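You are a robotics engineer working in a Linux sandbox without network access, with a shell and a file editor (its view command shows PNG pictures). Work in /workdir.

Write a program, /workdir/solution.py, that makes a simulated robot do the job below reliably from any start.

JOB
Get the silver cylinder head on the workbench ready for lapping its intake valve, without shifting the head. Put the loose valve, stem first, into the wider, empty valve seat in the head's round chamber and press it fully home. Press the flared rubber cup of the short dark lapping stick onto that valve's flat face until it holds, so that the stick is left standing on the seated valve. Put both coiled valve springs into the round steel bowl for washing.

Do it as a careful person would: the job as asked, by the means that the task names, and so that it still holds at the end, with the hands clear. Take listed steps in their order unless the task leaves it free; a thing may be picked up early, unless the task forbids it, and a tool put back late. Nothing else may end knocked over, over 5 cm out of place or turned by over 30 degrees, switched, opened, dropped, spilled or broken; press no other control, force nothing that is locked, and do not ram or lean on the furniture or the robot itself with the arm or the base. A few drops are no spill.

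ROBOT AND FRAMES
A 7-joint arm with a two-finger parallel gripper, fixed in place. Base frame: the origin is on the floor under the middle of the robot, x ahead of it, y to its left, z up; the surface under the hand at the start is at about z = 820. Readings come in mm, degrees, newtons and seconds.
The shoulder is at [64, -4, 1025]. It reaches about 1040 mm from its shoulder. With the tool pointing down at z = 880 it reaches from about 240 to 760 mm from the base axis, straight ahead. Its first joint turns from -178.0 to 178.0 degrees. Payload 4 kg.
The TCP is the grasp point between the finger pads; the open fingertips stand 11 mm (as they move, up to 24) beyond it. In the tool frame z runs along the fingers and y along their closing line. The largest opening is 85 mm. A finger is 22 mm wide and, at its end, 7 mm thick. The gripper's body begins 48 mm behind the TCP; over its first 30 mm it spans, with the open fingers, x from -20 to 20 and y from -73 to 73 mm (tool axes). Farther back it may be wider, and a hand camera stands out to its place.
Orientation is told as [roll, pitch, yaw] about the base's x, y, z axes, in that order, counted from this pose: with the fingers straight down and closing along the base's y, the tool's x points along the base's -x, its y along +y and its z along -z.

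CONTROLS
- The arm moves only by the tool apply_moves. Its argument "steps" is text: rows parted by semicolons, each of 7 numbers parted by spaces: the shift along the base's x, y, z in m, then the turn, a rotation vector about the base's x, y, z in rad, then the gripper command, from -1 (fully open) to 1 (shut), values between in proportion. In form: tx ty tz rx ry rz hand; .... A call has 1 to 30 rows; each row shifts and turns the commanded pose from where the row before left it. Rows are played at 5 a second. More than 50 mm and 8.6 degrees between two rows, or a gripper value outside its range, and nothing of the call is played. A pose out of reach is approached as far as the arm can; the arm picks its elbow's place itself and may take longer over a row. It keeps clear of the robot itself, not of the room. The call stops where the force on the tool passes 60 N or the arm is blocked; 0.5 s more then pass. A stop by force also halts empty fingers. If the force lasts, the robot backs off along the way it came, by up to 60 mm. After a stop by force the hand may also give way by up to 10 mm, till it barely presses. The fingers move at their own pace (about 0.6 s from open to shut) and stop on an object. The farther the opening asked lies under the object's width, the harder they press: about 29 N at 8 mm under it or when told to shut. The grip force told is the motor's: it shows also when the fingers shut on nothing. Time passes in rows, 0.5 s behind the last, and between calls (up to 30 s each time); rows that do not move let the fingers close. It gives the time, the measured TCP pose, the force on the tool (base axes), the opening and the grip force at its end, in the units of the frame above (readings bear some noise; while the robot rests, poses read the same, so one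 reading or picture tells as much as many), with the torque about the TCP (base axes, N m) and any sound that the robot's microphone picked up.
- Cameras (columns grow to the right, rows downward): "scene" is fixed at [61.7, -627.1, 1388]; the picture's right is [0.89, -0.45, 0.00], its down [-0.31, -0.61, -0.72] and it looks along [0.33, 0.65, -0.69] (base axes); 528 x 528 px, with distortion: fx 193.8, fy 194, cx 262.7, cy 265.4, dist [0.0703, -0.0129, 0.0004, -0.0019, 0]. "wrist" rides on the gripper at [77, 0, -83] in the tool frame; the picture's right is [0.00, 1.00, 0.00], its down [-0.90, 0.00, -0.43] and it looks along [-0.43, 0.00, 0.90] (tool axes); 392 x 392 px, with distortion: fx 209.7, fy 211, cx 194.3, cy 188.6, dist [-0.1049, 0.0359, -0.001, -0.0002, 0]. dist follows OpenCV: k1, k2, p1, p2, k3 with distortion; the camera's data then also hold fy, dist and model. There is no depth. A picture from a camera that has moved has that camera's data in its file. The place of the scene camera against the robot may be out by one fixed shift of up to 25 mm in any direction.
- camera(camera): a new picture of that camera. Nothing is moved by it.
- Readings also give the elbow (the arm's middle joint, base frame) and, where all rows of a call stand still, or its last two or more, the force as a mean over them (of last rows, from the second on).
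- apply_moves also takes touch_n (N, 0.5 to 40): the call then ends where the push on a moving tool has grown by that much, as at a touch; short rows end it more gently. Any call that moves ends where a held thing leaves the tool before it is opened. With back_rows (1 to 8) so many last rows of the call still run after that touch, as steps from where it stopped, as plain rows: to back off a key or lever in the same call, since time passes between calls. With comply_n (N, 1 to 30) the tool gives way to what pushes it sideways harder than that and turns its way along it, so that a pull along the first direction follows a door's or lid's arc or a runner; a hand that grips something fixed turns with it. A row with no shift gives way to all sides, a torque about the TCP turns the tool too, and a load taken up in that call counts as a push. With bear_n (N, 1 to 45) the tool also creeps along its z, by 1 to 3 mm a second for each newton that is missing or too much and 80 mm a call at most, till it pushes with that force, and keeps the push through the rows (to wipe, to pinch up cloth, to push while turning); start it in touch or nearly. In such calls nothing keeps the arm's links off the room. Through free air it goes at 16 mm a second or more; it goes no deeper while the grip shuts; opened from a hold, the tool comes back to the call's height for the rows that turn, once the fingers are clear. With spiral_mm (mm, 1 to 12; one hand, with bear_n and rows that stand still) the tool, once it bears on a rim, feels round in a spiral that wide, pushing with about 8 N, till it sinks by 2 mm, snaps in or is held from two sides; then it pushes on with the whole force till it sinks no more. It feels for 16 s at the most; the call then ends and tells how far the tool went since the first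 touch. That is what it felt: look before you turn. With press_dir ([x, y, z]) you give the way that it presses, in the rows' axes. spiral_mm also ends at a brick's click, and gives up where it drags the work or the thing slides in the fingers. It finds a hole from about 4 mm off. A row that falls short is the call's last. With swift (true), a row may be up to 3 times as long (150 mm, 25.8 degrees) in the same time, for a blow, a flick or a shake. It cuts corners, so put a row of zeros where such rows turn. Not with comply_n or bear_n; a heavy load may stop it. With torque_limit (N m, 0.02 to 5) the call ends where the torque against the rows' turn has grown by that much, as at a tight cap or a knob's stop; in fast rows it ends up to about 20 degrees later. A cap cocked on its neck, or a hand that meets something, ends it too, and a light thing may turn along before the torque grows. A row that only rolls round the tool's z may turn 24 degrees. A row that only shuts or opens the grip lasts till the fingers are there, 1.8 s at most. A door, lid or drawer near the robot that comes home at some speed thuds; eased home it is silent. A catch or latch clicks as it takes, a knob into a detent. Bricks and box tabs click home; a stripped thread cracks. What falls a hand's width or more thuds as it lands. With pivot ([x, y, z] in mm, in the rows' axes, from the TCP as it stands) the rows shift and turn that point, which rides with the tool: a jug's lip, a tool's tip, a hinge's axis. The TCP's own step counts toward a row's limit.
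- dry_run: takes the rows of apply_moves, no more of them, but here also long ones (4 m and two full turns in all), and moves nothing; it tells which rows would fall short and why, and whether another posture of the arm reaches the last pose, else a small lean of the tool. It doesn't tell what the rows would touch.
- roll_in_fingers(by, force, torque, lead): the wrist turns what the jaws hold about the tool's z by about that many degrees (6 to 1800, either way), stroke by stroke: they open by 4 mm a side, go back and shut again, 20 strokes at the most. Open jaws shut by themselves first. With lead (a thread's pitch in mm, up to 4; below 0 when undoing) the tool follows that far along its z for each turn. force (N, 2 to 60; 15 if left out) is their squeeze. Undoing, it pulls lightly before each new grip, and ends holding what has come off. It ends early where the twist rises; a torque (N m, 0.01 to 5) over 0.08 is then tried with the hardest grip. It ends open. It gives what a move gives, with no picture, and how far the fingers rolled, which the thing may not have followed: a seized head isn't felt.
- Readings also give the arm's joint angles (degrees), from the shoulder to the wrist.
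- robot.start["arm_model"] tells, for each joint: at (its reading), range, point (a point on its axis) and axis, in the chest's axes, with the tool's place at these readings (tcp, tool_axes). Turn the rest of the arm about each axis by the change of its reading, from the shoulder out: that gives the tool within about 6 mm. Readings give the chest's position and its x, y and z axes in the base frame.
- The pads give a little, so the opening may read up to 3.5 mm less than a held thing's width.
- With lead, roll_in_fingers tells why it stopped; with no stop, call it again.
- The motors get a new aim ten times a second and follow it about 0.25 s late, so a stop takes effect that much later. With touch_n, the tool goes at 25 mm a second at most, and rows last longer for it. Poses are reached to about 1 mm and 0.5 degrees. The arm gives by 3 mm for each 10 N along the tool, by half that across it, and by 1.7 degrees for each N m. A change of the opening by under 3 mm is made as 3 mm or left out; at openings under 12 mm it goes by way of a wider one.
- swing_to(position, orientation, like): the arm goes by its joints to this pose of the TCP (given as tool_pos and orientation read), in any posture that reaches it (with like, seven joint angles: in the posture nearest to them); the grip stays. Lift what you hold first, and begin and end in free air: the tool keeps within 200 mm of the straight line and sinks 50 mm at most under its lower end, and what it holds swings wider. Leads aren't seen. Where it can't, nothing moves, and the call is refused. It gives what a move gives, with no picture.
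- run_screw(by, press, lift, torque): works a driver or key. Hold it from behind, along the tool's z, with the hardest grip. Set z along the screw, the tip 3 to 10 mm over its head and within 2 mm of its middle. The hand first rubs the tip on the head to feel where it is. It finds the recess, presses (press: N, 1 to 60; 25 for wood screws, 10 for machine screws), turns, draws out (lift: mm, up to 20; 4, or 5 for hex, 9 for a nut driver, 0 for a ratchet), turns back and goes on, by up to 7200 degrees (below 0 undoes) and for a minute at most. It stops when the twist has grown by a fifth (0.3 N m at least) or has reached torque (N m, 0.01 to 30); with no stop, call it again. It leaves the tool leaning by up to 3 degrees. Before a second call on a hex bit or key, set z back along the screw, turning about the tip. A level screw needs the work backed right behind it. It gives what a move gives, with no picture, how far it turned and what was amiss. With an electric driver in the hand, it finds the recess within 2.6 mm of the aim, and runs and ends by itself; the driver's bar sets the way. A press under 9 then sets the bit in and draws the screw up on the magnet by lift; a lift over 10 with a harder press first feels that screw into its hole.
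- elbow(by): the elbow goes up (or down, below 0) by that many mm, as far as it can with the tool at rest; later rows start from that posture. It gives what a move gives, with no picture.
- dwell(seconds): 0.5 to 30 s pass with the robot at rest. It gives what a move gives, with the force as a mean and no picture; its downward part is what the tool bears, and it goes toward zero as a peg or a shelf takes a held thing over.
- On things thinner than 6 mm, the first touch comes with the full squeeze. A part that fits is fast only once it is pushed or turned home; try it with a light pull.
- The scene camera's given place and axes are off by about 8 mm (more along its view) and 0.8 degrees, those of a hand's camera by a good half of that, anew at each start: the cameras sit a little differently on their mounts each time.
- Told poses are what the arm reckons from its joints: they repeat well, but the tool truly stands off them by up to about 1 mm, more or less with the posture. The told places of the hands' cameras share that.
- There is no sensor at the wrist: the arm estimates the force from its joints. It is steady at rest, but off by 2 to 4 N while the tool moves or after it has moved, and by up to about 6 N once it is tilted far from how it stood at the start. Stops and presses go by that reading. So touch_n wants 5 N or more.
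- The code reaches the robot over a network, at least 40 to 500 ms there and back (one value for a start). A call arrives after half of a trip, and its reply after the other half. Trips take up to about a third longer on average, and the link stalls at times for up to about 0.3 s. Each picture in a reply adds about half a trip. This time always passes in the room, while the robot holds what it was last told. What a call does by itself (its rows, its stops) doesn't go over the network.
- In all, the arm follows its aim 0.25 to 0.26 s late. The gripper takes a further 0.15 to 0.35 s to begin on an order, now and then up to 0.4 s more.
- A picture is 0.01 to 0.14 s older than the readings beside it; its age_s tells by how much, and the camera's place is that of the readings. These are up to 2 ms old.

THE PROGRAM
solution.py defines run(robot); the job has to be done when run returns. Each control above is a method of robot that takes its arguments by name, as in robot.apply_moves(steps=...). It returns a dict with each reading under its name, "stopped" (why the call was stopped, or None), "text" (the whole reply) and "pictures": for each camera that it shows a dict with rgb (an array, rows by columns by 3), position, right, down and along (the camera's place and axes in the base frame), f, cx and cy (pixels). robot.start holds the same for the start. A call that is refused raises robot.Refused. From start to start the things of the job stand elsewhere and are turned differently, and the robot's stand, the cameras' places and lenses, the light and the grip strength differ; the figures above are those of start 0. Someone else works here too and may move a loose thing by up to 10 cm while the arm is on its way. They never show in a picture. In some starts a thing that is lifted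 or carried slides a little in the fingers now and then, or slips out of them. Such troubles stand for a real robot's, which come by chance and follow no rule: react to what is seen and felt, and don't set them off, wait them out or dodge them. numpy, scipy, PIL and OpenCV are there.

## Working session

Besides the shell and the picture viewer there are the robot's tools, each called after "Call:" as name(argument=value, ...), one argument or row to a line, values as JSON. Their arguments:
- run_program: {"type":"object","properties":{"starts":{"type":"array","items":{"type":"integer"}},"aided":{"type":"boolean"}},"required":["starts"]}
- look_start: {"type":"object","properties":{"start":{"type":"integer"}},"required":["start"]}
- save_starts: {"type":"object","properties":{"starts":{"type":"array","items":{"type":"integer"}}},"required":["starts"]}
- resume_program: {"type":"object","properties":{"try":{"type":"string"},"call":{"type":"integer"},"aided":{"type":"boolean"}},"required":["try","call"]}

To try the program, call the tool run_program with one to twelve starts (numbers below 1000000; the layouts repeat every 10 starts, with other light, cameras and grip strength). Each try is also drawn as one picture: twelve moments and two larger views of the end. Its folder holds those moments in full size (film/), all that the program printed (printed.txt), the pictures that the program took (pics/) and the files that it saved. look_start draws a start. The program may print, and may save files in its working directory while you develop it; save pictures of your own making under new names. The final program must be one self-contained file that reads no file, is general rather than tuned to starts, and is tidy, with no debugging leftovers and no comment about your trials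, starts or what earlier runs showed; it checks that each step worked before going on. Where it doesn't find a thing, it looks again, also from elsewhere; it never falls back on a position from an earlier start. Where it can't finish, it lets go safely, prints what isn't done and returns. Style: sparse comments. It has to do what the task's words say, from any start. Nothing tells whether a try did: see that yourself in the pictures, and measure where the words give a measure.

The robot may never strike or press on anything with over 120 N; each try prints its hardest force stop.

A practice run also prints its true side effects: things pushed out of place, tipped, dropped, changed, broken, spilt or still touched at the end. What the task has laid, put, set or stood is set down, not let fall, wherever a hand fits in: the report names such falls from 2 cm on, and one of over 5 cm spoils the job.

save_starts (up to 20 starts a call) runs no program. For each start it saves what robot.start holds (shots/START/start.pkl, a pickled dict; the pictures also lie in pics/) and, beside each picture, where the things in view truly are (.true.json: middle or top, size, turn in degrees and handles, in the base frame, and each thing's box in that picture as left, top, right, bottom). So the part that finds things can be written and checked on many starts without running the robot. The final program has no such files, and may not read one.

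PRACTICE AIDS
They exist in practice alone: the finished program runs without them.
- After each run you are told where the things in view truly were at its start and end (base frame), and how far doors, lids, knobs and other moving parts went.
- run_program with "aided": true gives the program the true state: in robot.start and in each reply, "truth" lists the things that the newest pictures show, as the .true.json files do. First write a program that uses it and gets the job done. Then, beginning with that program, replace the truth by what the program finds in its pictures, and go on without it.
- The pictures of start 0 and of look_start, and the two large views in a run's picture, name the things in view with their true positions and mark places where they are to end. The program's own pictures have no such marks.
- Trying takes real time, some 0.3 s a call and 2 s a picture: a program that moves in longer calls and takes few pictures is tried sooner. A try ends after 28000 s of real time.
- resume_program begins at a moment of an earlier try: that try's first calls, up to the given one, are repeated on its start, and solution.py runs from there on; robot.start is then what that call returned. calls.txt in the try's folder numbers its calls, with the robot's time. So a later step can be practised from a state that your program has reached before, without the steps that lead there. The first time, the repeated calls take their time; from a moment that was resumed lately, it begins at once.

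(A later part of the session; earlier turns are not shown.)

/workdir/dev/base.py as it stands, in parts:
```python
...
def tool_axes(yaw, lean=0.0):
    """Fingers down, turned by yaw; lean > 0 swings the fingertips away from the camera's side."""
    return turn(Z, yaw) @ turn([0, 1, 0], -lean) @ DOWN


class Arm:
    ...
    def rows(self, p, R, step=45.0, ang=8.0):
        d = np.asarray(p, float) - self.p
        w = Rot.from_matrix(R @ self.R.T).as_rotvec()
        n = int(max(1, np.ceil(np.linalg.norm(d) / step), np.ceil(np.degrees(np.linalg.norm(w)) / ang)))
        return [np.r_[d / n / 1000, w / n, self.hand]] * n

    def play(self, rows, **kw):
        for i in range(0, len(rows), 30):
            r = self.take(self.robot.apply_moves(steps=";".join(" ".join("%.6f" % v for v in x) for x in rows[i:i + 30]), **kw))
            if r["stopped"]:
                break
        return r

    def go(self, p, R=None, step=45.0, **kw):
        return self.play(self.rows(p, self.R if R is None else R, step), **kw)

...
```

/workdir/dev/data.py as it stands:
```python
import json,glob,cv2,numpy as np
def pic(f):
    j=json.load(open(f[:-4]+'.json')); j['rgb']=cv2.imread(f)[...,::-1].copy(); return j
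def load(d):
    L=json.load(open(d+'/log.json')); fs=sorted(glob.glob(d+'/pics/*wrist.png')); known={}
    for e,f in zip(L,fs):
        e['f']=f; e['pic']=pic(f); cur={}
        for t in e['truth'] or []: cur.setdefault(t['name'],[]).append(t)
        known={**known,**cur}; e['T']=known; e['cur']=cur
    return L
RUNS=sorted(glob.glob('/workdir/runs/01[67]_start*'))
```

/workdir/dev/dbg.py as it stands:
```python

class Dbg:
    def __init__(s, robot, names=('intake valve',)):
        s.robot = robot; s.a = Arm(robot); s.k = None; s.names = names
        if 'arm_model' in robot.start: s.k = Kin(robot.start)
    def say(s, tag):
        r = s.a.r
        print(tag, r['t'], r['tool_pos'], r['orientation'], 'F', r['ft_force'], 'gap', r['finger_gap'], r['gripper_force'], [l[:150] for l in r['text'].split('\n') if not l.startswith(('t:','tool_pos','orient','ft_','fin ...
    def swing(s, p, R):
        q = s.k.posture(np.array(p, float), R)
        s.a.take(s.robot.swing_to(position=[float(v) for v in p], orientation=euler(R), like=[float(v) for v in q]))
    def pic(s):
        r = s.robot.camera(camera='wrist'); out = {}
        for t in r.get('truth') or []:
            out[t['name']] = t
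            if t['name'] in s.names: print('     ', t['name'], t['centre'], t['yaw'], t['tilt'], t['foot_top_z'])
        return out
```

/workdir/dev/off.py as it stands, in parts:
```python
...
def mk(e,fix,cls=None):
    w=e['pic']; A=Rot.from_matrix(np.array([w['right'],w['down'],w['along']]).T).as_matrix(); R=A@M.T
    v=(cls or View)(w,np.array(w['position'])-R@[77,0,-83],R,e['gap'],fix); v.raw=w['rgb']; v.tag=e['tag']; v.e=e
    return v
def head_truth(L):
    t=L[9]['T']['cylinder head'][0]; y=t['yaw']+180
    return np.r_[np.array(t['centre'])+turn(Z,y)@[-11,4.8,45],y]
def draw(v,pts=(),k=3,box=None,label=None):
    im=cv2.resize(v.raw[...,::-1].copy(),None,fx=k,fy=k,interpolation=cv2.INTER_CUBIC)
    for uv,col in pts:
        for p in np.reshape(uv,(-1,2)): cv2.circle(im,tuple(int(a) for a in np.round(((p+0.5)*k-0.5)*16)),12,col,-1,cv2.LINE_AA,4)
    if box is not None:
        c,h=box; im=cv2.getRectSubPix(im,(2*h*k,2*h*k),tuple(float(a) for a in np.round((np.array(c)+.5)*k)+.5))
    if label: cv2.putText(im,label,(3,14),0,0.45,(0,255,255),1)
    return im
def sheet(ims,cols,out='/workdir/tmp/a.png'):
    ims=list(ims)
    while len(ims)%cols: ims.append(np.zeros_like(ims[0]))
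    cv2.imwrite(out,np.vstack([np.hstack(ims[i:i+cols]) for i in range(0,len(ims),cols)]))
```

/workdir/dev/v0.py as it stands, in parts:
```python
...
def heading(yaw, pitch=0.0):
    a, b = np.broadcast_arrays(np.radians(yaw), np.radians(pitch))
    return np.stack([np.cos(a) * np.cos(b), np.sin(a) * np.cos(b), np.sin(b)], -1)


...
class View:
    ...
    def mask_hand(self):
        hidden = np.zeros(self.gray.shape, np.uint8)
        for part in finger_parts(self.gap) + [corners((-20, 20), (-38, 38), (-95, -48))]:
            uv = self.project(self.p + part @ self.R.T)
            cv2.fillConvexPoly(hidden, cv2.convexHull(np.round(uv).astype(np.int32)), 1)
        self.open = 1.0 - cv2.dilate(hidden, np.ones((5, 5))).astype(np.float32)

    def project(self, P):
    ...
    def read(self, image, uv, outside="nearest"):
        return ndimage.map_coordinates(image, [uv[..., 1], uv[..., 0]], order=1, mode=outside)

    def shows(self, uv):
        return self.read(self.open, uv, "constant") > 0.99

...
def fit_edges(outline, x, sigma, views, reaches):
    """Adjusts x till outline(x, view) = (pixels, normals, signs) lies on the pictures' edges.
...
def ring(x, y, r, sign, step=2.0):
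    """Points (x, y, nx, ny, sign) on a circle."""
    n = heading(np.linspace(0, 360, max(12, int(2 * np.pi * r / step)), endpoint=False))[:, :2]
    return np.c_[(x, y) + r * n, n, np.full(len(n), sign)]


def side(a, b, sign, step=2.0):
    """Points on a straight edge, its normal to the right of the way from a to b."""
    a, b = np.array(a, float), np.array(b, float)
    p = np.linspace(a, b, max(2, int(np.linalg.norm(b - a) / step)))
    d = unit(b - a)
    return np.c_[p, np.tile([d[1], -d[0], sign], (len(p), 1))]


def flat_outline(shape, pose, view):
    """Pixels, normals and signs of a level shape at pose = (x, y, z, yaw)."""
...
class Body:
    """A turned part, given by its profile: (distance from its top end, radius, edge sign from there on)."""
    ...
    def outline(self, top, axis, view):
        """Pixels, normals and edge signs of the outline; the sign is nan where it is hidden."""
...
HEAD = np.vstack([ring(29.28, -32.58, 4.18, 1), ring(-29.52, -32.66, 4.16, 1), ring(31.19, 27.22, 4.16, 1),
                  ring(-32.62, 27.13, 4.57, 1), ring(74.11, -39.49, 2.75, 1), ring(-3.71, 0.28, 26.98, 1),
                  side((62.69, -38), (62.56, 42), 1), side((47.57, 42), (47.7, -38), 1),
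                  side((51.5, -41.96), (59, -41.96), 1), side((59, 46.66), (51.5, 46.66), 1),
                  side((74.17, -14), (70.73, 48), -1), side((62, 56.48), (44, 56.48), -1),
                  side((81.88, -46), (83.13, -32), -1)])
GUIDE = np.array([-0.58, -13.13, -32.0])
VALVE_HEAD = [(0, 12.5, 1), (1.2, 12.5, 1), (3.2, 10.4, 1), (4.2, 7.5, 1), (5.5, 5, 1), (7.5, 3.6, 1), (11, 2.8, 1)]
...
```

View /workdir/tmp/a.png

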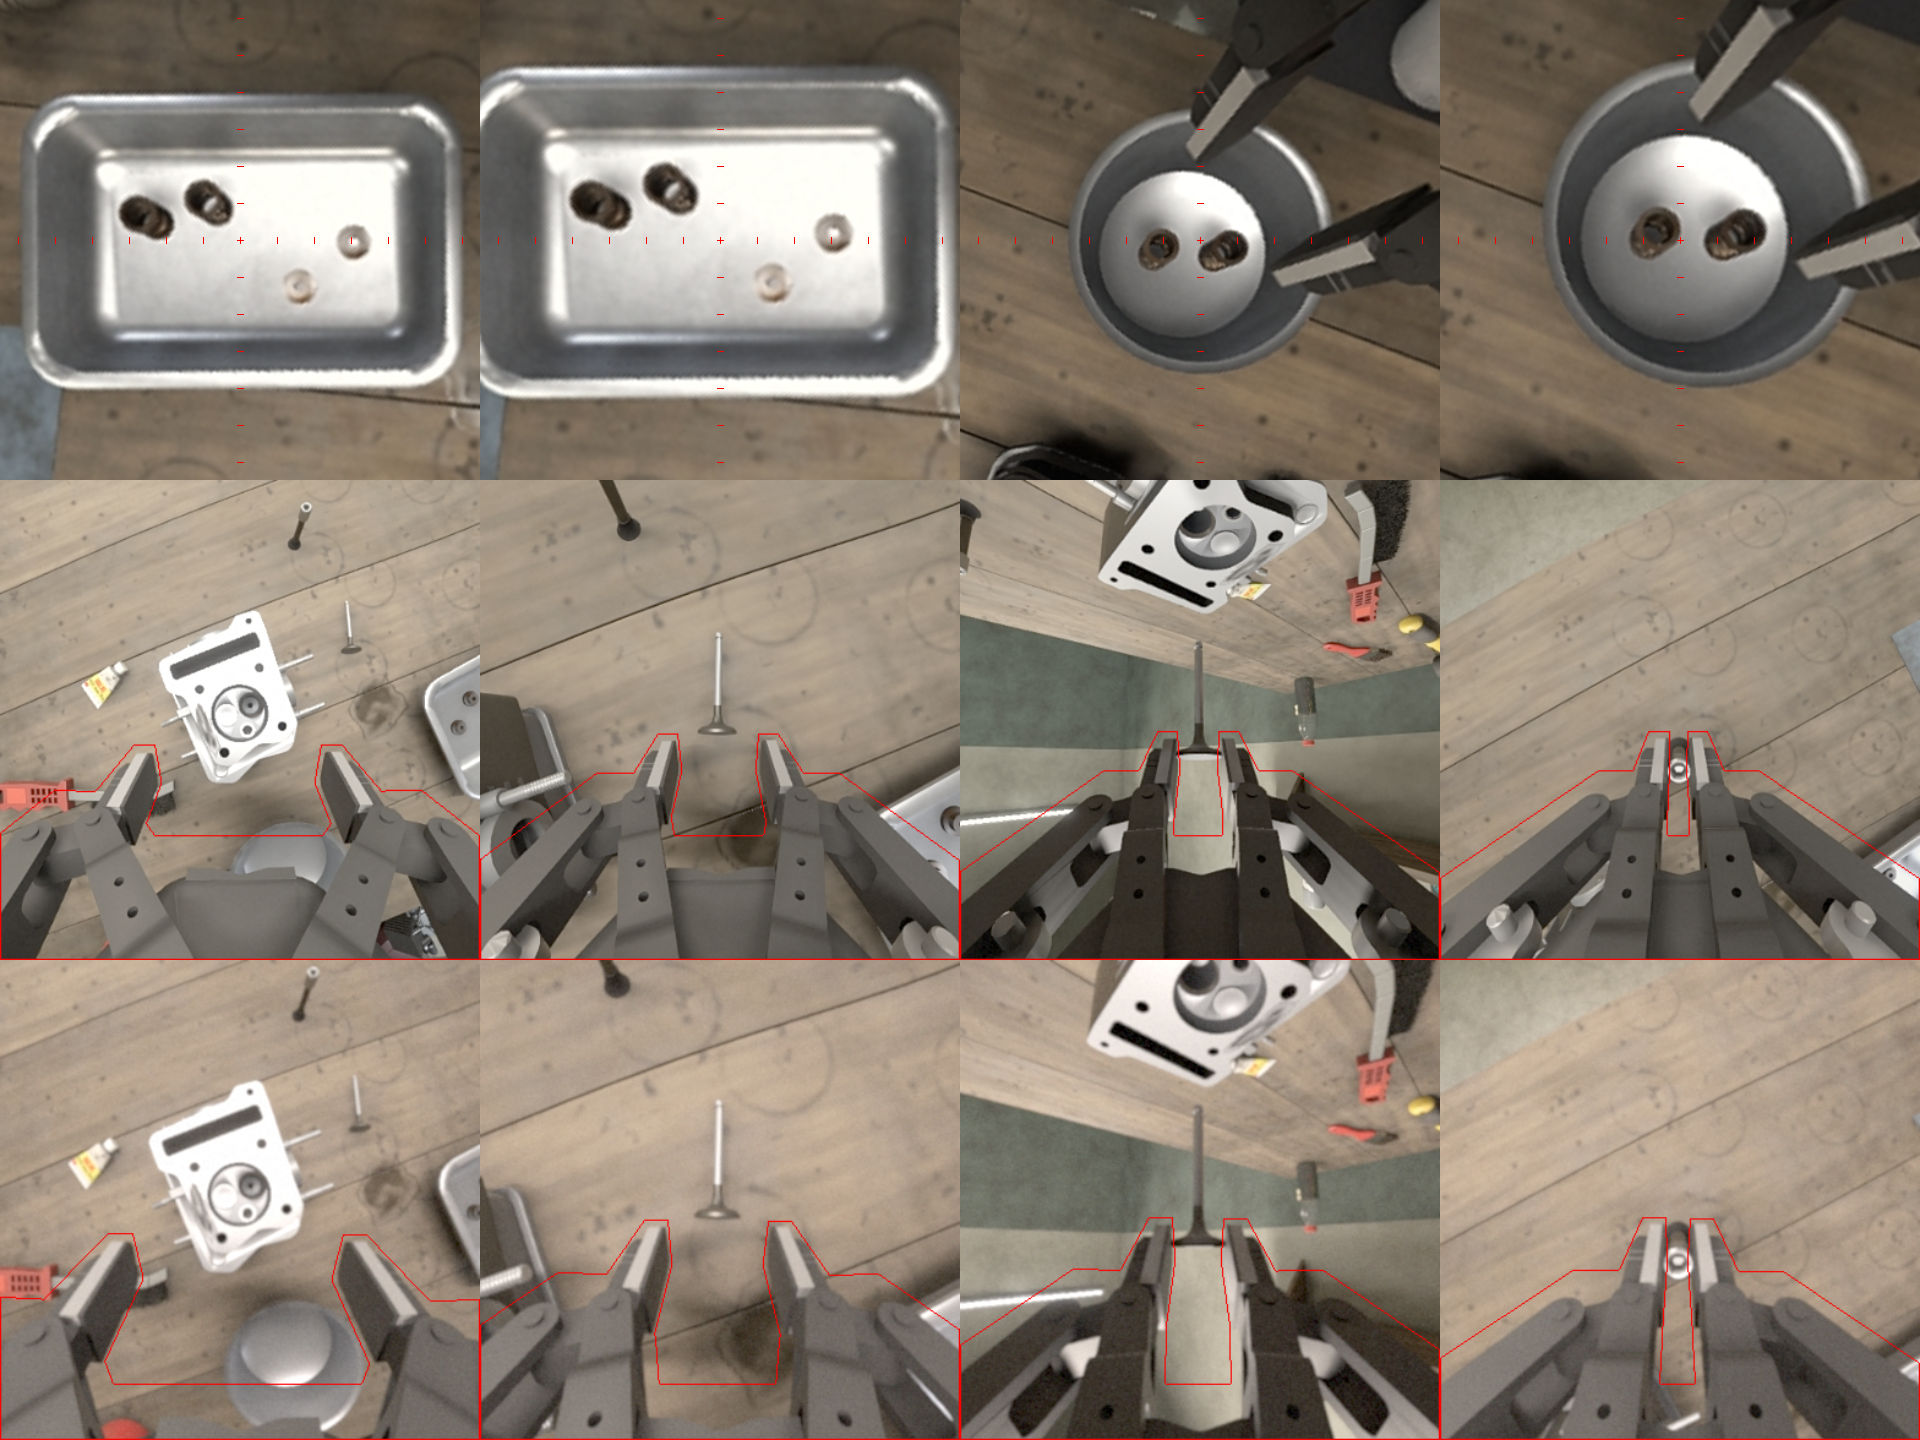

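```bash
cd /workdir && sed -i 's/corners((-20, 20), (-38, 38), (-95, -48))/corners((-20, 20), (-38, 38), (-95, -57))/' dev/v0.py && cat >> dev/v0.py <<'EOF'


def rounded(a, b, r, sign):
    arc = ring(0, 0, r, sign, 3.0)
    arc[:, :2] += np.sign(arc[:, :2]) * [a - r, b - r]
    return np.vstack([arc] + [side((k * a, k * (r - b)), (k * a, k * (b - r)), sign, 3.0) for k in (1, -1)]
                     + [side((k * (a - r), k * b), (k * (r - a), k * b), sign, 3.0) for k in (1, -1)])
EOF
cat > tmp/t11.py <<'EOF'
import sys; sys.path.insert(0,'/workdir/dev')
from off import *
cal=json.load(open('tmp/cal1.json'))
allv=[]
for run in RUNS:
    L=load(run); x=np.array(cal[run]); fix=x[4:10]; T=head_truth(L); d=x[:3]-T[:3]
    for e in L:
        if e['tag'] in('survey','spring far','spring near','end','spring over','start'):
            v=mk(e,fix); v.d=d; v.run=run; allv.append(v)
def prof(name,shape_fn,z,ts):
    acc=[]
    for t in ts:
        vals=[]
        for v in allv:
            for tr in v.e['cur'].get(name,[]):
                sh=shape_fn(t); uv,n,s=flat_outline(sh,np.r_[np.r_[tr['centre'][:2],z]+v.d,tr['yaw']],v); ok=v.shows(uv)
                vals+=list((v.read(v.tone,uv+n*.5)-v.read(v.tone,uv-n*.5))[ok])
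        acc.append((t,np.mean(vals),np.mean(np.abs(vals)),np.mean(np.array(vals)>0)))
    print(name,z); print(np.array(acc).T)
prof('steel wash bowl',lambda t:ring(0,0,t,0),879,np.arange(62,77))
prof('steel wash bowl',lambda t:ring(0,0,t,0),824,np.arange(50,61))
prof('steel valve tray',lambda t:rounded(120+t,80+t,30+t,0),864,np.arange(-14,4))
prof('steel valve tray',lambda t:rounded(120,80,t,0),864,np.arange(20,40,2))
EOF
python tmp/t11.py
cat > tmp/t12.py <<'EOF'
import sys; sys.path.insert(0,'/workdir/dev')
from off import *
cal=json.load(open('tmp/cal1.json')); ims=[]
HELD=Body(VALVE_HEAD+[(18.5,2.5,0),(66.8,2.5,0),(68,1.7,0)],face=0)
for ri,run in enumerate(RUNS):
    L=load(run); x=np.array(cal[run]); fix=x[4:10]; T=head_truth(L); d=x[:3]-T[:3]
    for e in L:
        if e['tag'] in('valve lifted','valve high','valve swung','valve over'):
            v=mk(e,fix); t=e['cur']['intake valve'][0]
            def f(y): return v.p+v.R@[y[0],y[1],y[2]], v.R@heading(y[4],90-y[3])[[0,1,2]] if False else v.R@np.array([np.sin(np.radians(y[3]))*np.cos(np.radians(y[4])),np.sin(np.radians(y[4])),np.cos(np.radians(y[3]))*np.cos(np.radians(y[4]))])
            y0=np.array([-0.8,0,17.9,54.6,0])
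            y,q,cov=fit_edges(lambda y,v:HELD.outline(*f(y),v),y0,[2,1,2,8,3],[v],(8,6,4,3,2,2))
            top,ax=f(y); tip=v.R.T@(top+68*ax-v.p)
            print(run[-7:],e['tag'][6:].ljust(6),y,'tip',tip,round(q,2),'| err',top+34*ax-d-t['centre'],'tilt %.1f'%np.degrees(np.arccos(-ax[2])),t['tilt'])
            if ri in(1,4,6,8,9) :
                uv,n,s=HELD.outline(top,ax,v); ok=~np.isnan(s); ims.append(draw(v,[(uv[ok],(0,0,255))],3,(v.project(top+ax*30),65),'%s %.2f'%(v.tag,q)))
sheet([ims[i+4*j] for i in range(4) for j in range(5)],5)
EOF
python tmp/t12.py
```

```text
steel wash bowl 879
[[62.   63.   64.   65.   66.   67.   68.   69.   70.   71.   72.   73.   74.   75.   76.  ]
 [ 0.03  0.05  0.08  0.11  0.09  0.03 -0.02 -0.05 -0.07 -0.08 -0.1  -0.12 -0.1  -0.08 -0.06]
 [ 0.05  0.07  0.1   0.13  0.12  0.09  0.07  0.08  0.09  0.12  0.14  0.14  0.12  0.1   0.08]
 [ 0.73  0.78  0.8   0.8   0.71  0.58  0.35  0.2   0.17  0.28  0.32  0.29  0.29  0.36  0.41]]
steel wash bowl 824
[[50.   51.   52.   53.   54.   55.   56.   57.   58.   59.   60.  ]
 [-0.03 -0.03 -0.04 -0.06 -0.08 -0.1  -0.11 -0.11 -0.09 -0.07 -0.04]
 [ 0.04  0.05  0.05  0.07  0.09  0.11  0.13  0.13  0.12  0.11  0.09]
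 [ 0.2   0.18  0.16  0.14  0.12  0.11  0.17  0.28  0.4   0.5   0.59]]
steel valve tray 864
[[-14.   -13.   -12.   -11.   -10.    -9.    -8.    -7.    -6.    -5.    -4.    -3.    -2.    -1.     0.     1.     2.     3.  ]
 [  0.03   0.06   0.1    0.15   0.17   0.12   0.04  -0.01  -0.03  -0.04  -0.04  -0.06  -0.1   -0.15  -0.17  -0.15  -0.12  -0.07]
 [  0.05   0.07   0.11   0.16   0.17   0.13   0.1    0.08   0.08   0.08   0.08   0.09   0.12   0.16   0.17   0.15   0.12   0.09]
 [  0.74   0.8    0.89   0.95   0.95   0.84   0.64   0.43   0.32   0.31   0.31   0.25   0.15   0.07   0.07   0.13   0.24   0.35]]
steel valve tray 864
[[20.   22.   24.   26.   28.   30.   32.   34.   36.   38.  ]
 [-0.15 -0.15 -0.15 -0.16 -0.16 -0.17 -0.17 -0.17 -0.17 -0.16]
 [ 0.16  0.16  0.16  0.16  0.17  0.17  0.17  0.17  0.17  0.17]
 [ 0.12  0.12  0.11  0.1   0.09  0.07  0.06  0.06  0.06  0.07]]
_start0 lifted [ 0.01 -0.04 18.39 54.18 -0.86] tip [55.14 -1.07 58.18] 0.33 | err [ 0.52  0.62 -0.7 ] tilt 81.1 81
_start0 high   [ 0.01 -0.02 18.35 54.07 -0.84] tip [55.06 -1.02 58.26] 0.37 | err [-0.25  0.81 -0.37] tilt 81.3 82
_start0 swung  [-1.18 -0.05 20.26 50.78  1.07] tip [51.49  1.21 63.25] 0.49 | err [ 2.09  1.31 -0.7 ] tilt 3.9 3
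_start0 over   [-1.19 -0.12 20.79 53.15  0.97] tip [53.22  1.03 61.57] 0.73 | err [ 1.45  1.04 -0.06] tilt 1.6 3
_start3 lifted [ 0.23  0.07 18.45 54.3  -1.53] tip [55.44 -1.74 58.12] 0.37 | err [-0.61  0.13  0.12] tilt 81.2 81
_start3 high   [ 0.21  0.02 18.46 54.29 -1.39] tip [55.41 -1.62 58.14] 0.4 | err [-1.01  0.14  0.59] tilt 81.2 81
_start3 swung  [ 0.13 -0.11 18.51 54.16  0.07] tip [55.25 -0.03 58.33] 0.77 | err [-0.17 -0.61 -0.12] tilt 0.4 0
_start3 over   [-0.2  -0.09 18.97 54.29  0.04] tip [55.01 -0.05 58.66] 0.81 | err [-0.91 -0.9  -0.24] tilt 0.6 0
start21 lifted [ 0.73  0.18 19.09 51.21  0.39] tip [53.73  0.64 61.68] 0.32 | err [-0.72 -0.42 -2.83] tilt 78.0 82
start21 high   [ 0.83  0.15 19.05 55.79  0.39] tip [57.06  0.61 57.29] 0.34 | err [-0.52 -0.64  0.33] tilt 82.6 82
start21 swung  [ 0.06 -0.12 19.71 52.92  2.24] tip [54.27  2.53 60.68] 0.68 | err [ 0.51  1.26 -0.06] tilt 2.7 2
start21 over   [ 0.08 -0.09 19.86 53.48  2.21] tip [54.69  2.53 60.29] 0.74 | err [ 0.3   1.35 -0.89] tilt 2.7 2
start22 lifted [-0.43  0.23 18.31 53.2  -0.31] tip [54.02 -0.13 59.04] 0.37 | err [-0.92 -0.37  0.94] tilt 80.3 81
start22 high   [-0.46  0.37 18.32 53.17 -0.39] tip [53.97 -0.09 59.08] 0.42 | err [-0.35 -0.66  0.61] tilt 80.3 81
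start22 swung  [-0.59  0.39 18.54 53.25  0.95] tip [53.89  1.52 59.23] 0.7 | err [-0.66 -0.36 -0.01] tilt 1.8 1
start22 over   [-0.59  0.34 18.53 53.29  0.96] tip [53.91  1.47 59.18] 0.74 | err [-0.99 -0.3  -0.4 ] tilt 1.5 1
start24 lifted [-0.75  0.47 18.22 56.58 -1.69] tip [55.98 -1.54 55.65] 0.37 | err [-0.41  0.54 -1.3 ] tilt 83.7 81
start24 high   [-0.84  0.45 18.17 56.67 -1.61] tip [55.95 -1.46 55.52] 0.4 | err [-0.69  0.74 -1.99] tilt 83.6 81
start24 swung  [ 0.23  0.35 18.77 48.72 -0.19] tip [51.34  0.12 63.63] 0.63 | err [1.4  2.36 0.07] tilt 5.7 7
start24 over   [ 0.17  0.43 19.02 49.1  -0.24] tip [51.57  0.15 63.54] 0.7 | err [ 1.53  1.85 -0.27] tilt 5.8 8
start25 lifted [-0.23 -0.06 18.3  50.68  0.59] tip [52.38  0.64 61.39] 0.36 | err [-0.74 -0.95 -2.5 ] tilt 77.4 82
start25 high   [-0.08  0.03 18.59 54.8   0.46] tip [55.49  0.58 57.79] 0.38 | err [-0.2  -0.85 -0.78] tilt 81.6 82
start25 swung  [-0.29  0.09 18.92 54.91 -0.99] tip [55.34 -1.09 58.01] 0.68 | err [ 0.5   0.95 -0.33] tilt 1.3 1
start25 over   [-0.16  0.12 18.58 54.4  -1.03] tip [55.12 -1.1  58.16] 0.74 | err [ 0.71  1.44 -0.28] tilt 0.8 1
start26 lifted [ 0.1   0.11 19.52 48.64 -0.84] tip [51.14 -0.89 64.45] 0.19 | err [-0.8   0.63 -4.52] tilt 75.9 81
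start26 high   [ 0.77  0.02 18.33 52.91 -0.65] tip [55.01 -0.75 59.33] 0.23 | err [-0.52  0.18 -0.37] tilt 80.1 81
start26 swung  [-0.22  0.1  20.37 53.09 -0.43] tip [54.15 -0.41 61.21] 0.54 | err [ 0.76  1.51 -1.01] tilt 1.5 3
start26 over   [-0.11  0.01 20.24 53.23 -0.32] tip [54.36 -0.38 60.94] 0.59 | err [ 0.22  1.01 -0.64] tilt 1.4 3
start27 lifted [-0.29 -0.27 18.48 53.63  0.81] tip [54.46  0.69 58.8 ] 0.25 | err [-1.03 -1.14  1.11] tilt 80.7 82
start27 high   [-0.37 -0.24 18.52 53.8   1.32] tip [54.49  1.33 58.67] 0.35 | err [-0.76 -0.88  1.04] tilt 80.9 82
start27 swung  [-0.51 -0.08 19.48 51.66 -0.12] tip [52.82 -0.22 61.66] 0.71 | err [-1.31 -0.28 -0.61] tilt 3.0 3
start27 over   [-0.17 -0.02 21.6  52.19 -0.1 ] tip [53.55 -0.14 63.29] 0.73 | err [-0.14  0.54 -0.1 ] tilt 2.2 2
start29 lifted [-0.63  0.32 17.36 53.69 -0.92] tip [54.16 -0.77 57.62] 0.33 | err [-1.05  0.13  0.9 ] tilt 80.7 81
start29 high   [-1.    0.35 18.47 51.58 -0.99] tip [52.26 -0.83 60.72] 0.42 | err [-0.44  0.65 -0.3 ] tilt 78.6 78
start29 swung  [-1.03  0.37 18.52 48.89  0.34] tip [50.2   0.77 63.23] 0.43 | err [-0.46 -0.82  0.52] tilt 5.8 6
start29 over   [-0.35  0.36 19.21 53.84  0.38] tip [54.55  0.8  59.34] 0.54 | err [-0.99 -3.12 -0.81] tilt 0.9 6
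start33 lifted [-0.29 -0.42 18.36 56.65  0.37] tip [56.51  0.02 55.74] 0.31 | err [-1.01  0.06 -1.29] tilt 83.1 81
start33 high   [-0.42 -0.09 18.23 55.65  0.03] tip [55.72 -0.05 56.6 ] 0.33 | err [-1.18 -0.24 -1.59] tilt 82.3 82
start33 swung  [-1.03 -0.01 18.74 53.61  1.27] tip [53.69  1.49 59.08] 0.55 | err [-0.18  3.55 -0.13] tilt 1.5 1
start33 over   [-0.94 -0.07 18.46 53.31  1.4 ] tip [53.57  1.58 59.08] 0.59 | err [-0.54  3.01  0.71] tilt 2.2 2
```

View /workdir/tmp/a.png

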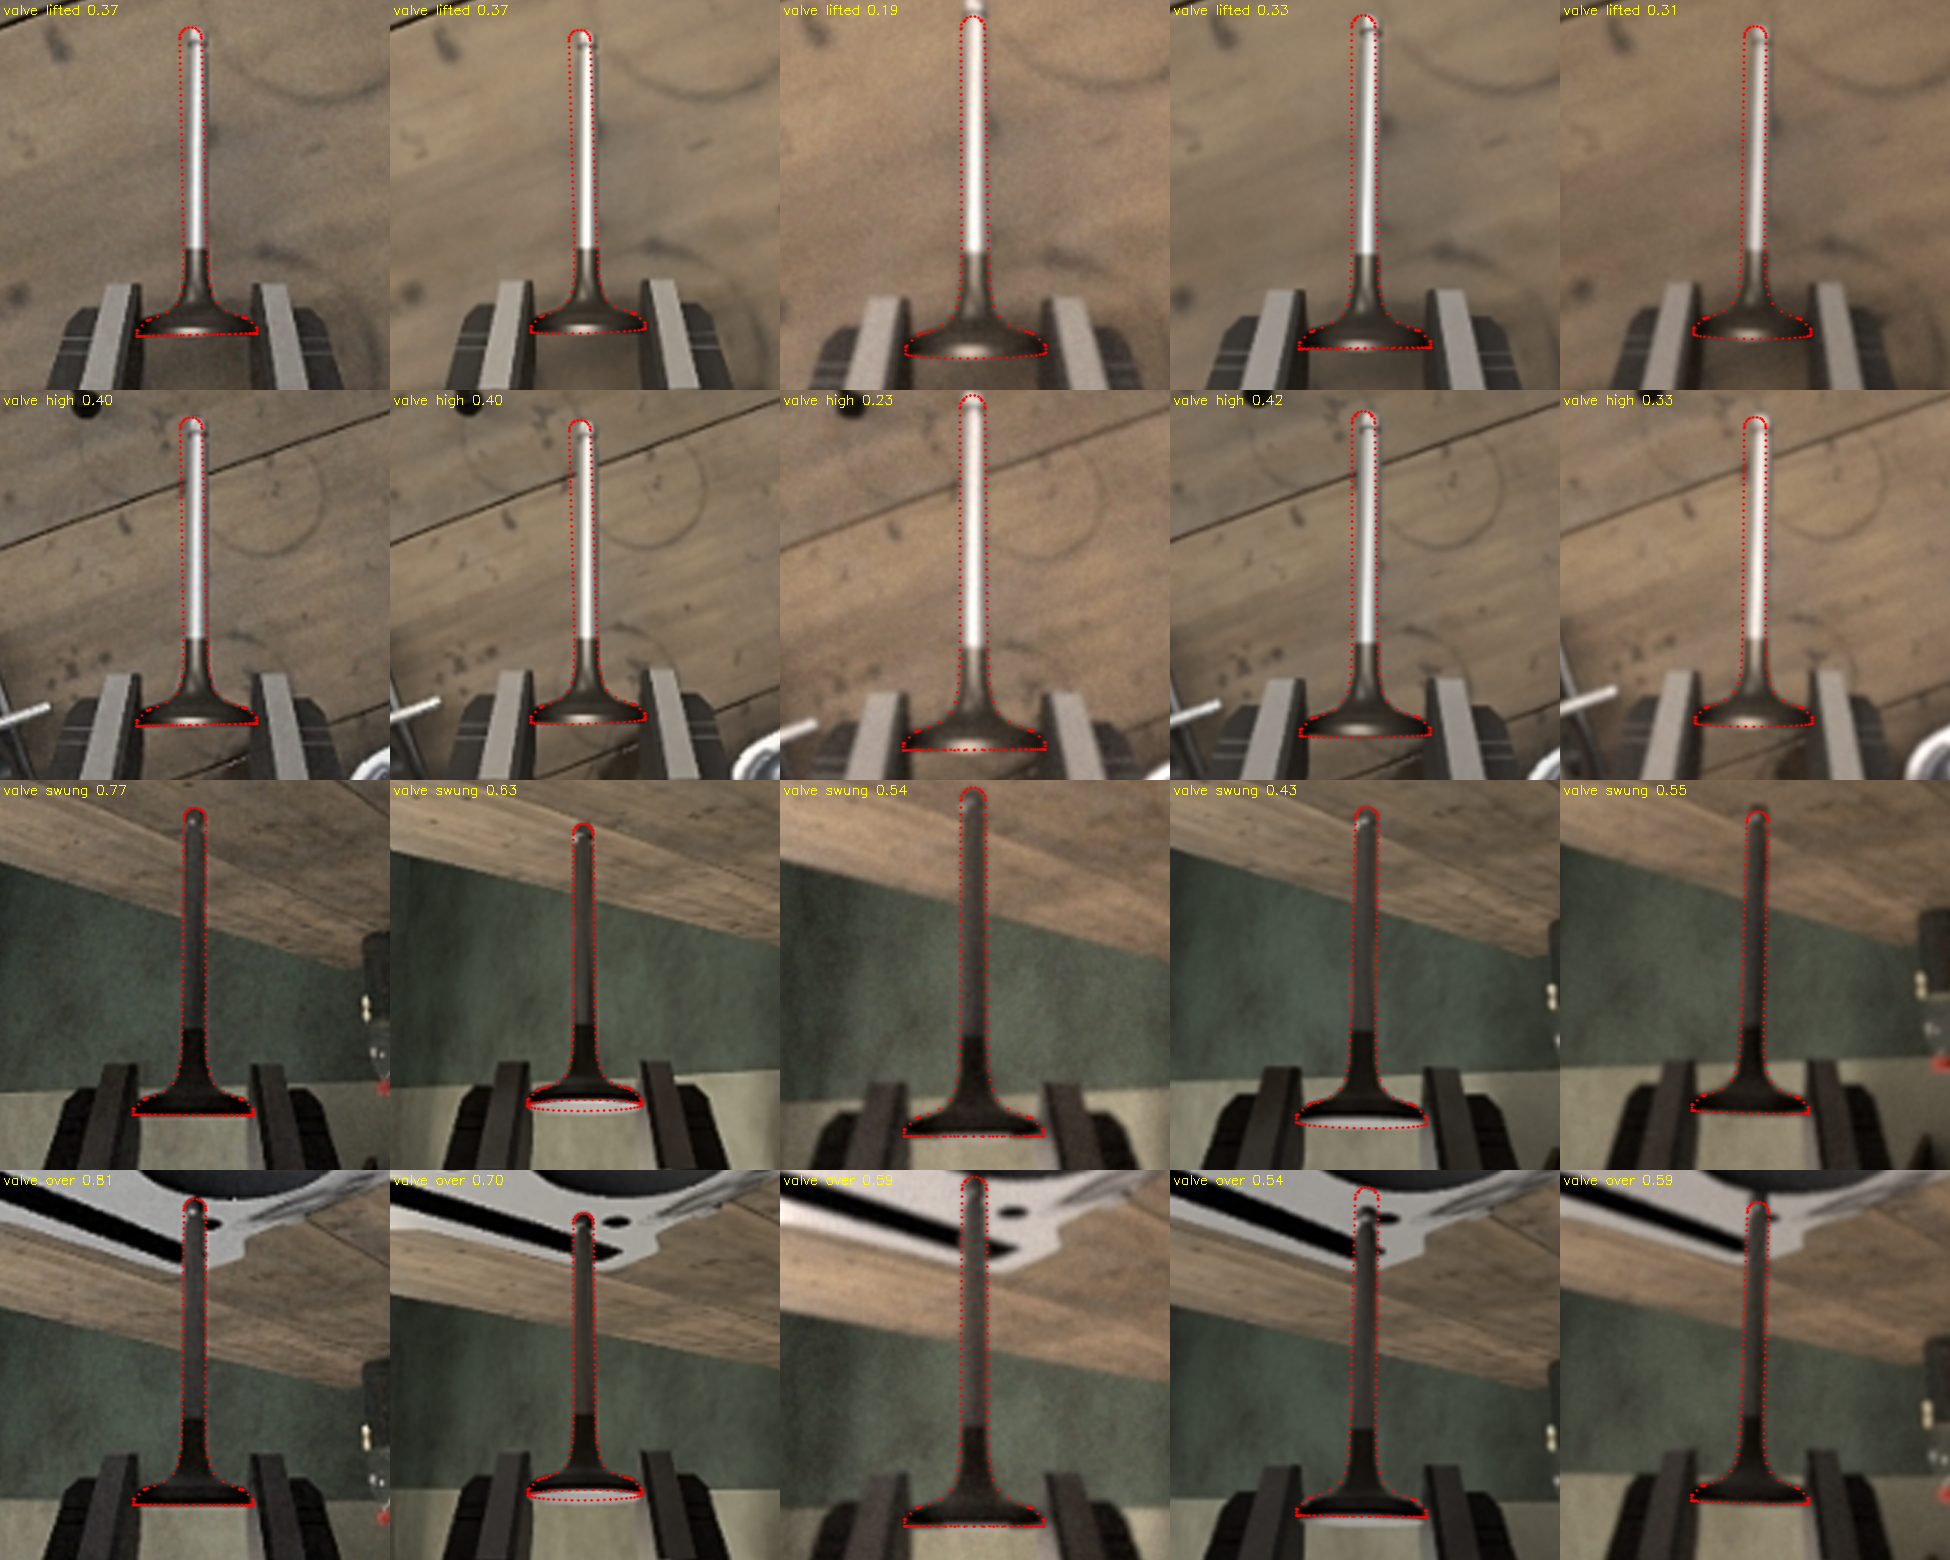

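```bash
cd /workdir
cat > dev/ex7.py <<'EOF'

def run(robot):
    d = Dbg(robot); a = d.a; k = d.k
    print(robot.start['arm_model']['range'])
    def path(p1, y0, l0, y1, l1):
        n = int(max(abs(y1-y0)/7, abs(l1-l0)/6, np.linalg.norm(p1-a.p)/45, 1))+2; rows=[]; R=a.R
        for i in range(1,n+1):
            R1=tool_axes(y0+(y1-y0)*i/n, l0+(l1-l0)*i/n); rows.append(np.r_[(p1-a.p)/n/1000, Rot.from_matrix(R1@R.T).as_rotvec(), -1]); R=R1
        return rows
    def dry(rows):
        r = robot.dry_run(steps=";".join(" ".join("%.6f" % v for v in x) for x in rows)); print('DRY', {k:v for k,v in r.items()}); return r
    d.swing([560,-350,1100], tool_axes(160,-27)); print(a.r['text'], a.r.keys())
    dry(path(np.array([1000,-300,1000.]),160,-27,160,-27))
    dry(path(np.array([560,-350,1100.]),160,-27,350,-27))
    dry(path(np.array([560,-350,1100.]),160,-27,-30,-27))
    for y in (100, 68, 38, 8, -22, 218, 248, 278):
        print(y); dry(path(np.array([523,-193,1080.]),160,-27,y,55))
    a.play(path(np.array([523,-193,1080.]),160,-27,38,55)); print(a.r['text'], a.r.keys(), a.r['pictures'].keys())
    r=robot.dwell(seconds=0.5); print(r['text'], r.keys())
    r=robot.camera(camera='wrist'); print(r['text'], r.keys())
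    a.go([1200,-193,1080]); print(a.r['text'])
    a.play([np.r_[np.zeros(6),-1]]); print(a.r['text'])
    a.play([np.r_[-.02,np.zeros(5),-1]]); print(a.r['text'])
EOF
cat dev/base.py dev/dbg.py dev/ex7.py > solution.py; grep -h "heard" runs/01[67]*/printed.txt | cut -c1-220 | head -20; python - <<'EOF'
import sys; sys.path.insert(0,'/workdir/dev')
from data import *
for run in RUNS:
    L=json.load(open(run+'/log.json'))
    print(run[-7:],[(e['tag'],t['centre'][2],t['foot_top_z']) for e in L if e['tag'] in('seated','pressed','stick left') for t in e['truth'] if t['name']=='intake valve'])
EOF
```

```text
!! 118.8 [518.5, -240.9, 969.2] [0.0, 25.1, 149.4] F [-0.8, 0.2, 1.3] gap 12.3 28.9 ['heard: snap', "stopped in row 6: the force on the tool changed by as much as was asked; the commanded pose now lies on the row's line,
stick 118.8 [518.5, -240.9, 969.2] [0.0, 25.1, 149.4] F [-0.8, 0.2, 1.3] gap 12.3 28.9 ['heard: snap', "stopped in row 6: the force on the tool changed by as much as was asked; the commanded pose now lies on the row's li
!! 110.5 [572.8, 301.3, 969.1] [-0.1, 25.4, -155.8] F [1.1, -2.0, 2.6] gap 12.0 37.8 ['heard: snap', "stopped in row 6: the force on the tool changed by as much as was asked; the commanded pose now lies on the row's line
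stick 110.5 [572.8, 301.3, 969.1] [-0.1, 25.4, -155.8] F [1.1, -2.0, 2.6] gap 12.0 37.8 ['heard: snap', "stopped in row 6: the force on the tool changed by as much as was asked; the commanded pose now lies on the row's l
!! 115.3 [537.3, 265.9, 969.4] [0.1, 25.1, -157.1] F [1.2, 0.2, 3.5] gap 11.9 27.9 ['heard: snap', "stopped in row 5: the force on the tool changed by as much as was asked; the commanded pose now lies on the row's line, 
!! 114.5 [537.8, 266.4, 968.6] [0.0, 24.8, -157.5] F [-0.6, -1.8, 0.5] gap 12.0 24.8 ['heard: snap', "stopped in row 5: the force on the tool changed by as much as was asked; the commanded pose now lies on the row's line
!! 106.8 [519.0, -191.4, 969.1] [-0.2, 25.1, 152.7] F [-0.6, 0.6, 1.4] gap 12.0 23.9 ['heard: snap', "stopped in row 6: the force on the tool changed by as much as was asked; the commanded pose now lies on the row's line
!! 119.2 [518.7, -191.0, 968.8] [0.0, 25.2, 152.7] F [0.0, -0.9, 2.2] gap 12.4 26.4 ['heard: snap', "stopped in row 7: the force on the tool changed by as much as was asked; the commanded pose now lies on the row's line,
!! 121.9 [519.1, -191.1, 969.1] [-0.1, 24.9, 152.6] F [-0.4, -0.7, 1.3] gap 12.0 26.8 ['heard: snap', "stopped in row 6: the force on the tool changed by as much as was asked; the commanded pose now lies on the row's lin
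!! 98.8 [563.0, -275.8, 998.6] [0.0, 25.4, 149.4] F [0.7, 1.5, 2.3] gap 0.0 28.2 ['heard: thud', 'stopped in row 4: the held thing left the tool; the commanded pose is now the measured one']
!! 155.9 [537.6, 266.3, 969.4] [-0.2, 25.0, -157.2] F [-1.2, 0.4, 1.7] gap 12.0 36.1 ['heard: snap', "stopped in row 6: the force on the tool changed by as much as was asked; the commanded pose now lies on the row's line
_start0 [('seated', 867.0, [833.0, 902.0]), ('pressed', 867.0, [833.0, 902.0]), ('stick left', 867.0, [833.0, 902.0])]
_start3 [('seated', 867.0, [833.0, 902.0]), ('pressed', 867.0, [833.0, 901.0]), ('stick left', 867.0, [833.0, 902.0])]
start21 [('seated', 867.0, [833.0, 902.0]), ('pressed', 867.0, [833.0, 901.0]), ('stick left', 868.0, [833.0, 902.0])]
start22 [('seated', 867.0, [833.0, 902.0]), ('pressed', 867.0, [833.0, 902.0]), ('stick left', 867.0, [833.0, 902.0])]
start24 [('seated', 868.0, [833.0, 902.0]), ('pressed', 867.0, [833.0, 902.0]), ('stick left', 867.0, [833.0, 902.0])]
start25 [('seated', 867.0, [833.0, 902.0]), ('pressed', 867.0, [833.0, 901.0]), ('stick left', 867.0, [833.0, 901.0])]
start26 [('seated', 867.0, [833.0, 902.0]), ('pressed', 867.0, [833.0, 901.0]), ('stick left', 867.0, [833.0, 901.0])]
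start27 [('seated', 868.0, [833.0, 902.0]), ('pressed', 867.0, [833.0, 902.0]), ('stick left', 867.0, [833.0, 902.0])]
start29 [('seated', 867.0, [833.0, 902.0]), ('pressed', 867.0, [833.0, 902.0]), ('stick left', 867.0, [833.0, 902.0])]
start33 [('seated', 912.0, [895.0, 930.0]), ('pressed', 912.0, [895.0, 930.0]), ('stick left', 912.0, [895.0, 930.0])]
```

Call:
run_program(
  starts=[8],
  aided=true,
)

```text
start 8: the program ran to its end; ended at 21 s after 18 calls; force stops 0; side effects: none; picture: runs/018_start8/film.png
truly, at the start (base frame, mm): intake valve middle [571.0, -353.0, 827.0], turned 105.0 degrees; valve spring middle [390.0, -570.0, 840.0], turned 90.0 degrees; steel wash bowl middle [335.0, -229.0, 850.0], turned -90.0 degrees; valve spring middle [378.0, -535.0, 840.0], turned 130.0 degrees; exhaust valve middle [523.0, -167.0, 867.0], turned -180.0 degrees; cylinder head middle [534.0, -185.0, 865.0], turned -180.0 degrees; wire brush middle [492.0, 59.0, 828.0], turned 70.0 degrees; tube cap middle [628.0, -59.0, 830.0], turned 115.0 degrees; valve paste tube middle [620.0, -30.0, 829.0], turned 115.0 degrees; oil can middle [280.0, 100.0, 913.0], turned -110.0 degrees; lapping stick middle [700.0, -330.0, 853.0], turned 90.0 degrees
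truly, at the end (base frame, mm): intake valve middle [571.0, -353.0, 827.0], turned 105.0 degrees; valve spring middle [390.0, -570.0, 840.0], turned 90.0 degrees; steel wash bowl middle [335.0, -229.0, 850.0], turned -90.0 degrees; valve spring middle [378.0, -535.0, 840.0], turned 130.0 degrees; lapping stick middle [700.0, -330.0, 853.0], turned 90.0 degrees; cylinder head middle [534.0, -185.0, 865.0], turned -180.0 degrees; valve paste tube middle [620.0, -30.0, 829.0], turned 115.0 degrees; exhaust valve middle [523.0, -167.0, 867.0], turned -180.0 degrees
n about the tool's z of: [110.0, -340.0]
chest position: [-0.1, 0.1, 1024.7]
chest axes: [[1.0, 0.0, 0.0], [0.0, 1.0, 0.0], [0.0, 0.0, 1.0]] dict_keys(['stopped', 'text', 't', 'tool_pos', 'orientation', 'ft_force', 'ft_torque', 'finger_gap', 'gripper_force', 'joint angles', 'elbow', "joints allow a turn about the tool's z of", 'chest position', 'chest axes', 'truth', 'pictures']) dict_keys([])
t: 15.2
tool_pos: [523.9, -192.3, 1080.7]
orientation: [-0.1, -54.8, 38.2]
ft_force: [0.3, -2.6, -0.7]
mean force: [0.17, -2.58, -0.75]
ft_torque: [0.27, -0.17, 0.49]
finger_gap: 85.2
gripper_force: 0.1
joint angles: [-47.2, 22.8, 7.9, 96.6, -60.2, 77.0, -63.4]
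elbow: [166.8, -124.1, 1412.0]
chest position: [-0.1, 0.1, 1024.7]
chest axes: [[1.0, 0.0, 0.0], [0.0, 1.0, 0.0], [0.0, 0.0, 1.0]] dict_keys(['stopped', 'text', 't', 'tool_pos', 'orientation', 'ft_force', 'mean force', 'ft_torque', 'finger_gap', 'gripper_force', 'joint angles', 'elbow', 'chest position', 'chest axes', 'truth', 'pictures'])
taken dict_keys(['stopped', 'text', 'taken', 'truth', 'pictures'])
t: 19.2
tool_pos: [863.3, -192.4, 1079.8]
orientation: [-0.2, -54.8, 38.2]
ft_force: [-0.2, -1.5, -0.1]
ft_torque: [0.05, -0.04, 0.23]
finger_gap: 85.2
gripper_force: 0.1
joint angles: [-29.8, 70.4, 11.8, 2.1, -61.5, 83.4, -116.8]
elbow: [402.1, -202.1, 1164.1]
out of reach, approached as far as the arm can: row 9 (row 9: joint 4 at its end (1 is at the shoulder); short by 41.0 mm and 0.0 degrees)
joints allow a turn about the tool's z of: [60.0, -290.0]
chest position: [-0.1, 0.1, 1024.7]
chest axes: [[1.0, 0.0, 0.0], [0.0, 1.0, 0.0], [0.0, 0.0, 1.0]]
t: 20.0
tool_pos: [863.3, -192.5, 1079.8]
orientation: [-0.2, -54.8, 38.2]
ft_force: [0.0, -1.5, -0.1]
mean force: [-0.01, -1.48, -0.09]
ft_torque: [0.05, -0.01, 0.24]
finger_gap: 85.2
gripper_force: 0.0
joint angles: [-29.8, 70.4, 11.8, 2.1, -61.5, 83.4, -116.8]
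elbow: [402.2, -202.0, 1165.0]
joints allow a turn about the tool's z of: [60.0, -290.0]
chest position: [-0.1, 0.1, 1024.7]
chest axes: [[1.0, 0.0, 0.0], [0.0, 1.0, 0.0], [0.0, 0.0, 1.0]]
t: 21.3
tool_pos: [843.7, -191.7, 1080.5]
orientation: [-0.2, -54.8, 38.2]
ft_force: [0.3, -0.3, -0.7]
ft_torque: [-0.06, 0.04, 0.25]
finger_gap: 85.2
gripper_force: 0.1
joint angles: [-28.7, 60.6, 10.9, 24.5, -61.8, 78.0, -105.3]
elbow: [378.9, -180.9, 1229.9]
joints allow a turn about the tool's z of: [70.0, -280.0]
chest position: [-0.1, 0.1, 1024.7]
chest axes: [[1.0, 0.0, 0.0], [0.0, 1.0, 0.0], [0.0, 0.0, 1.0]]
```

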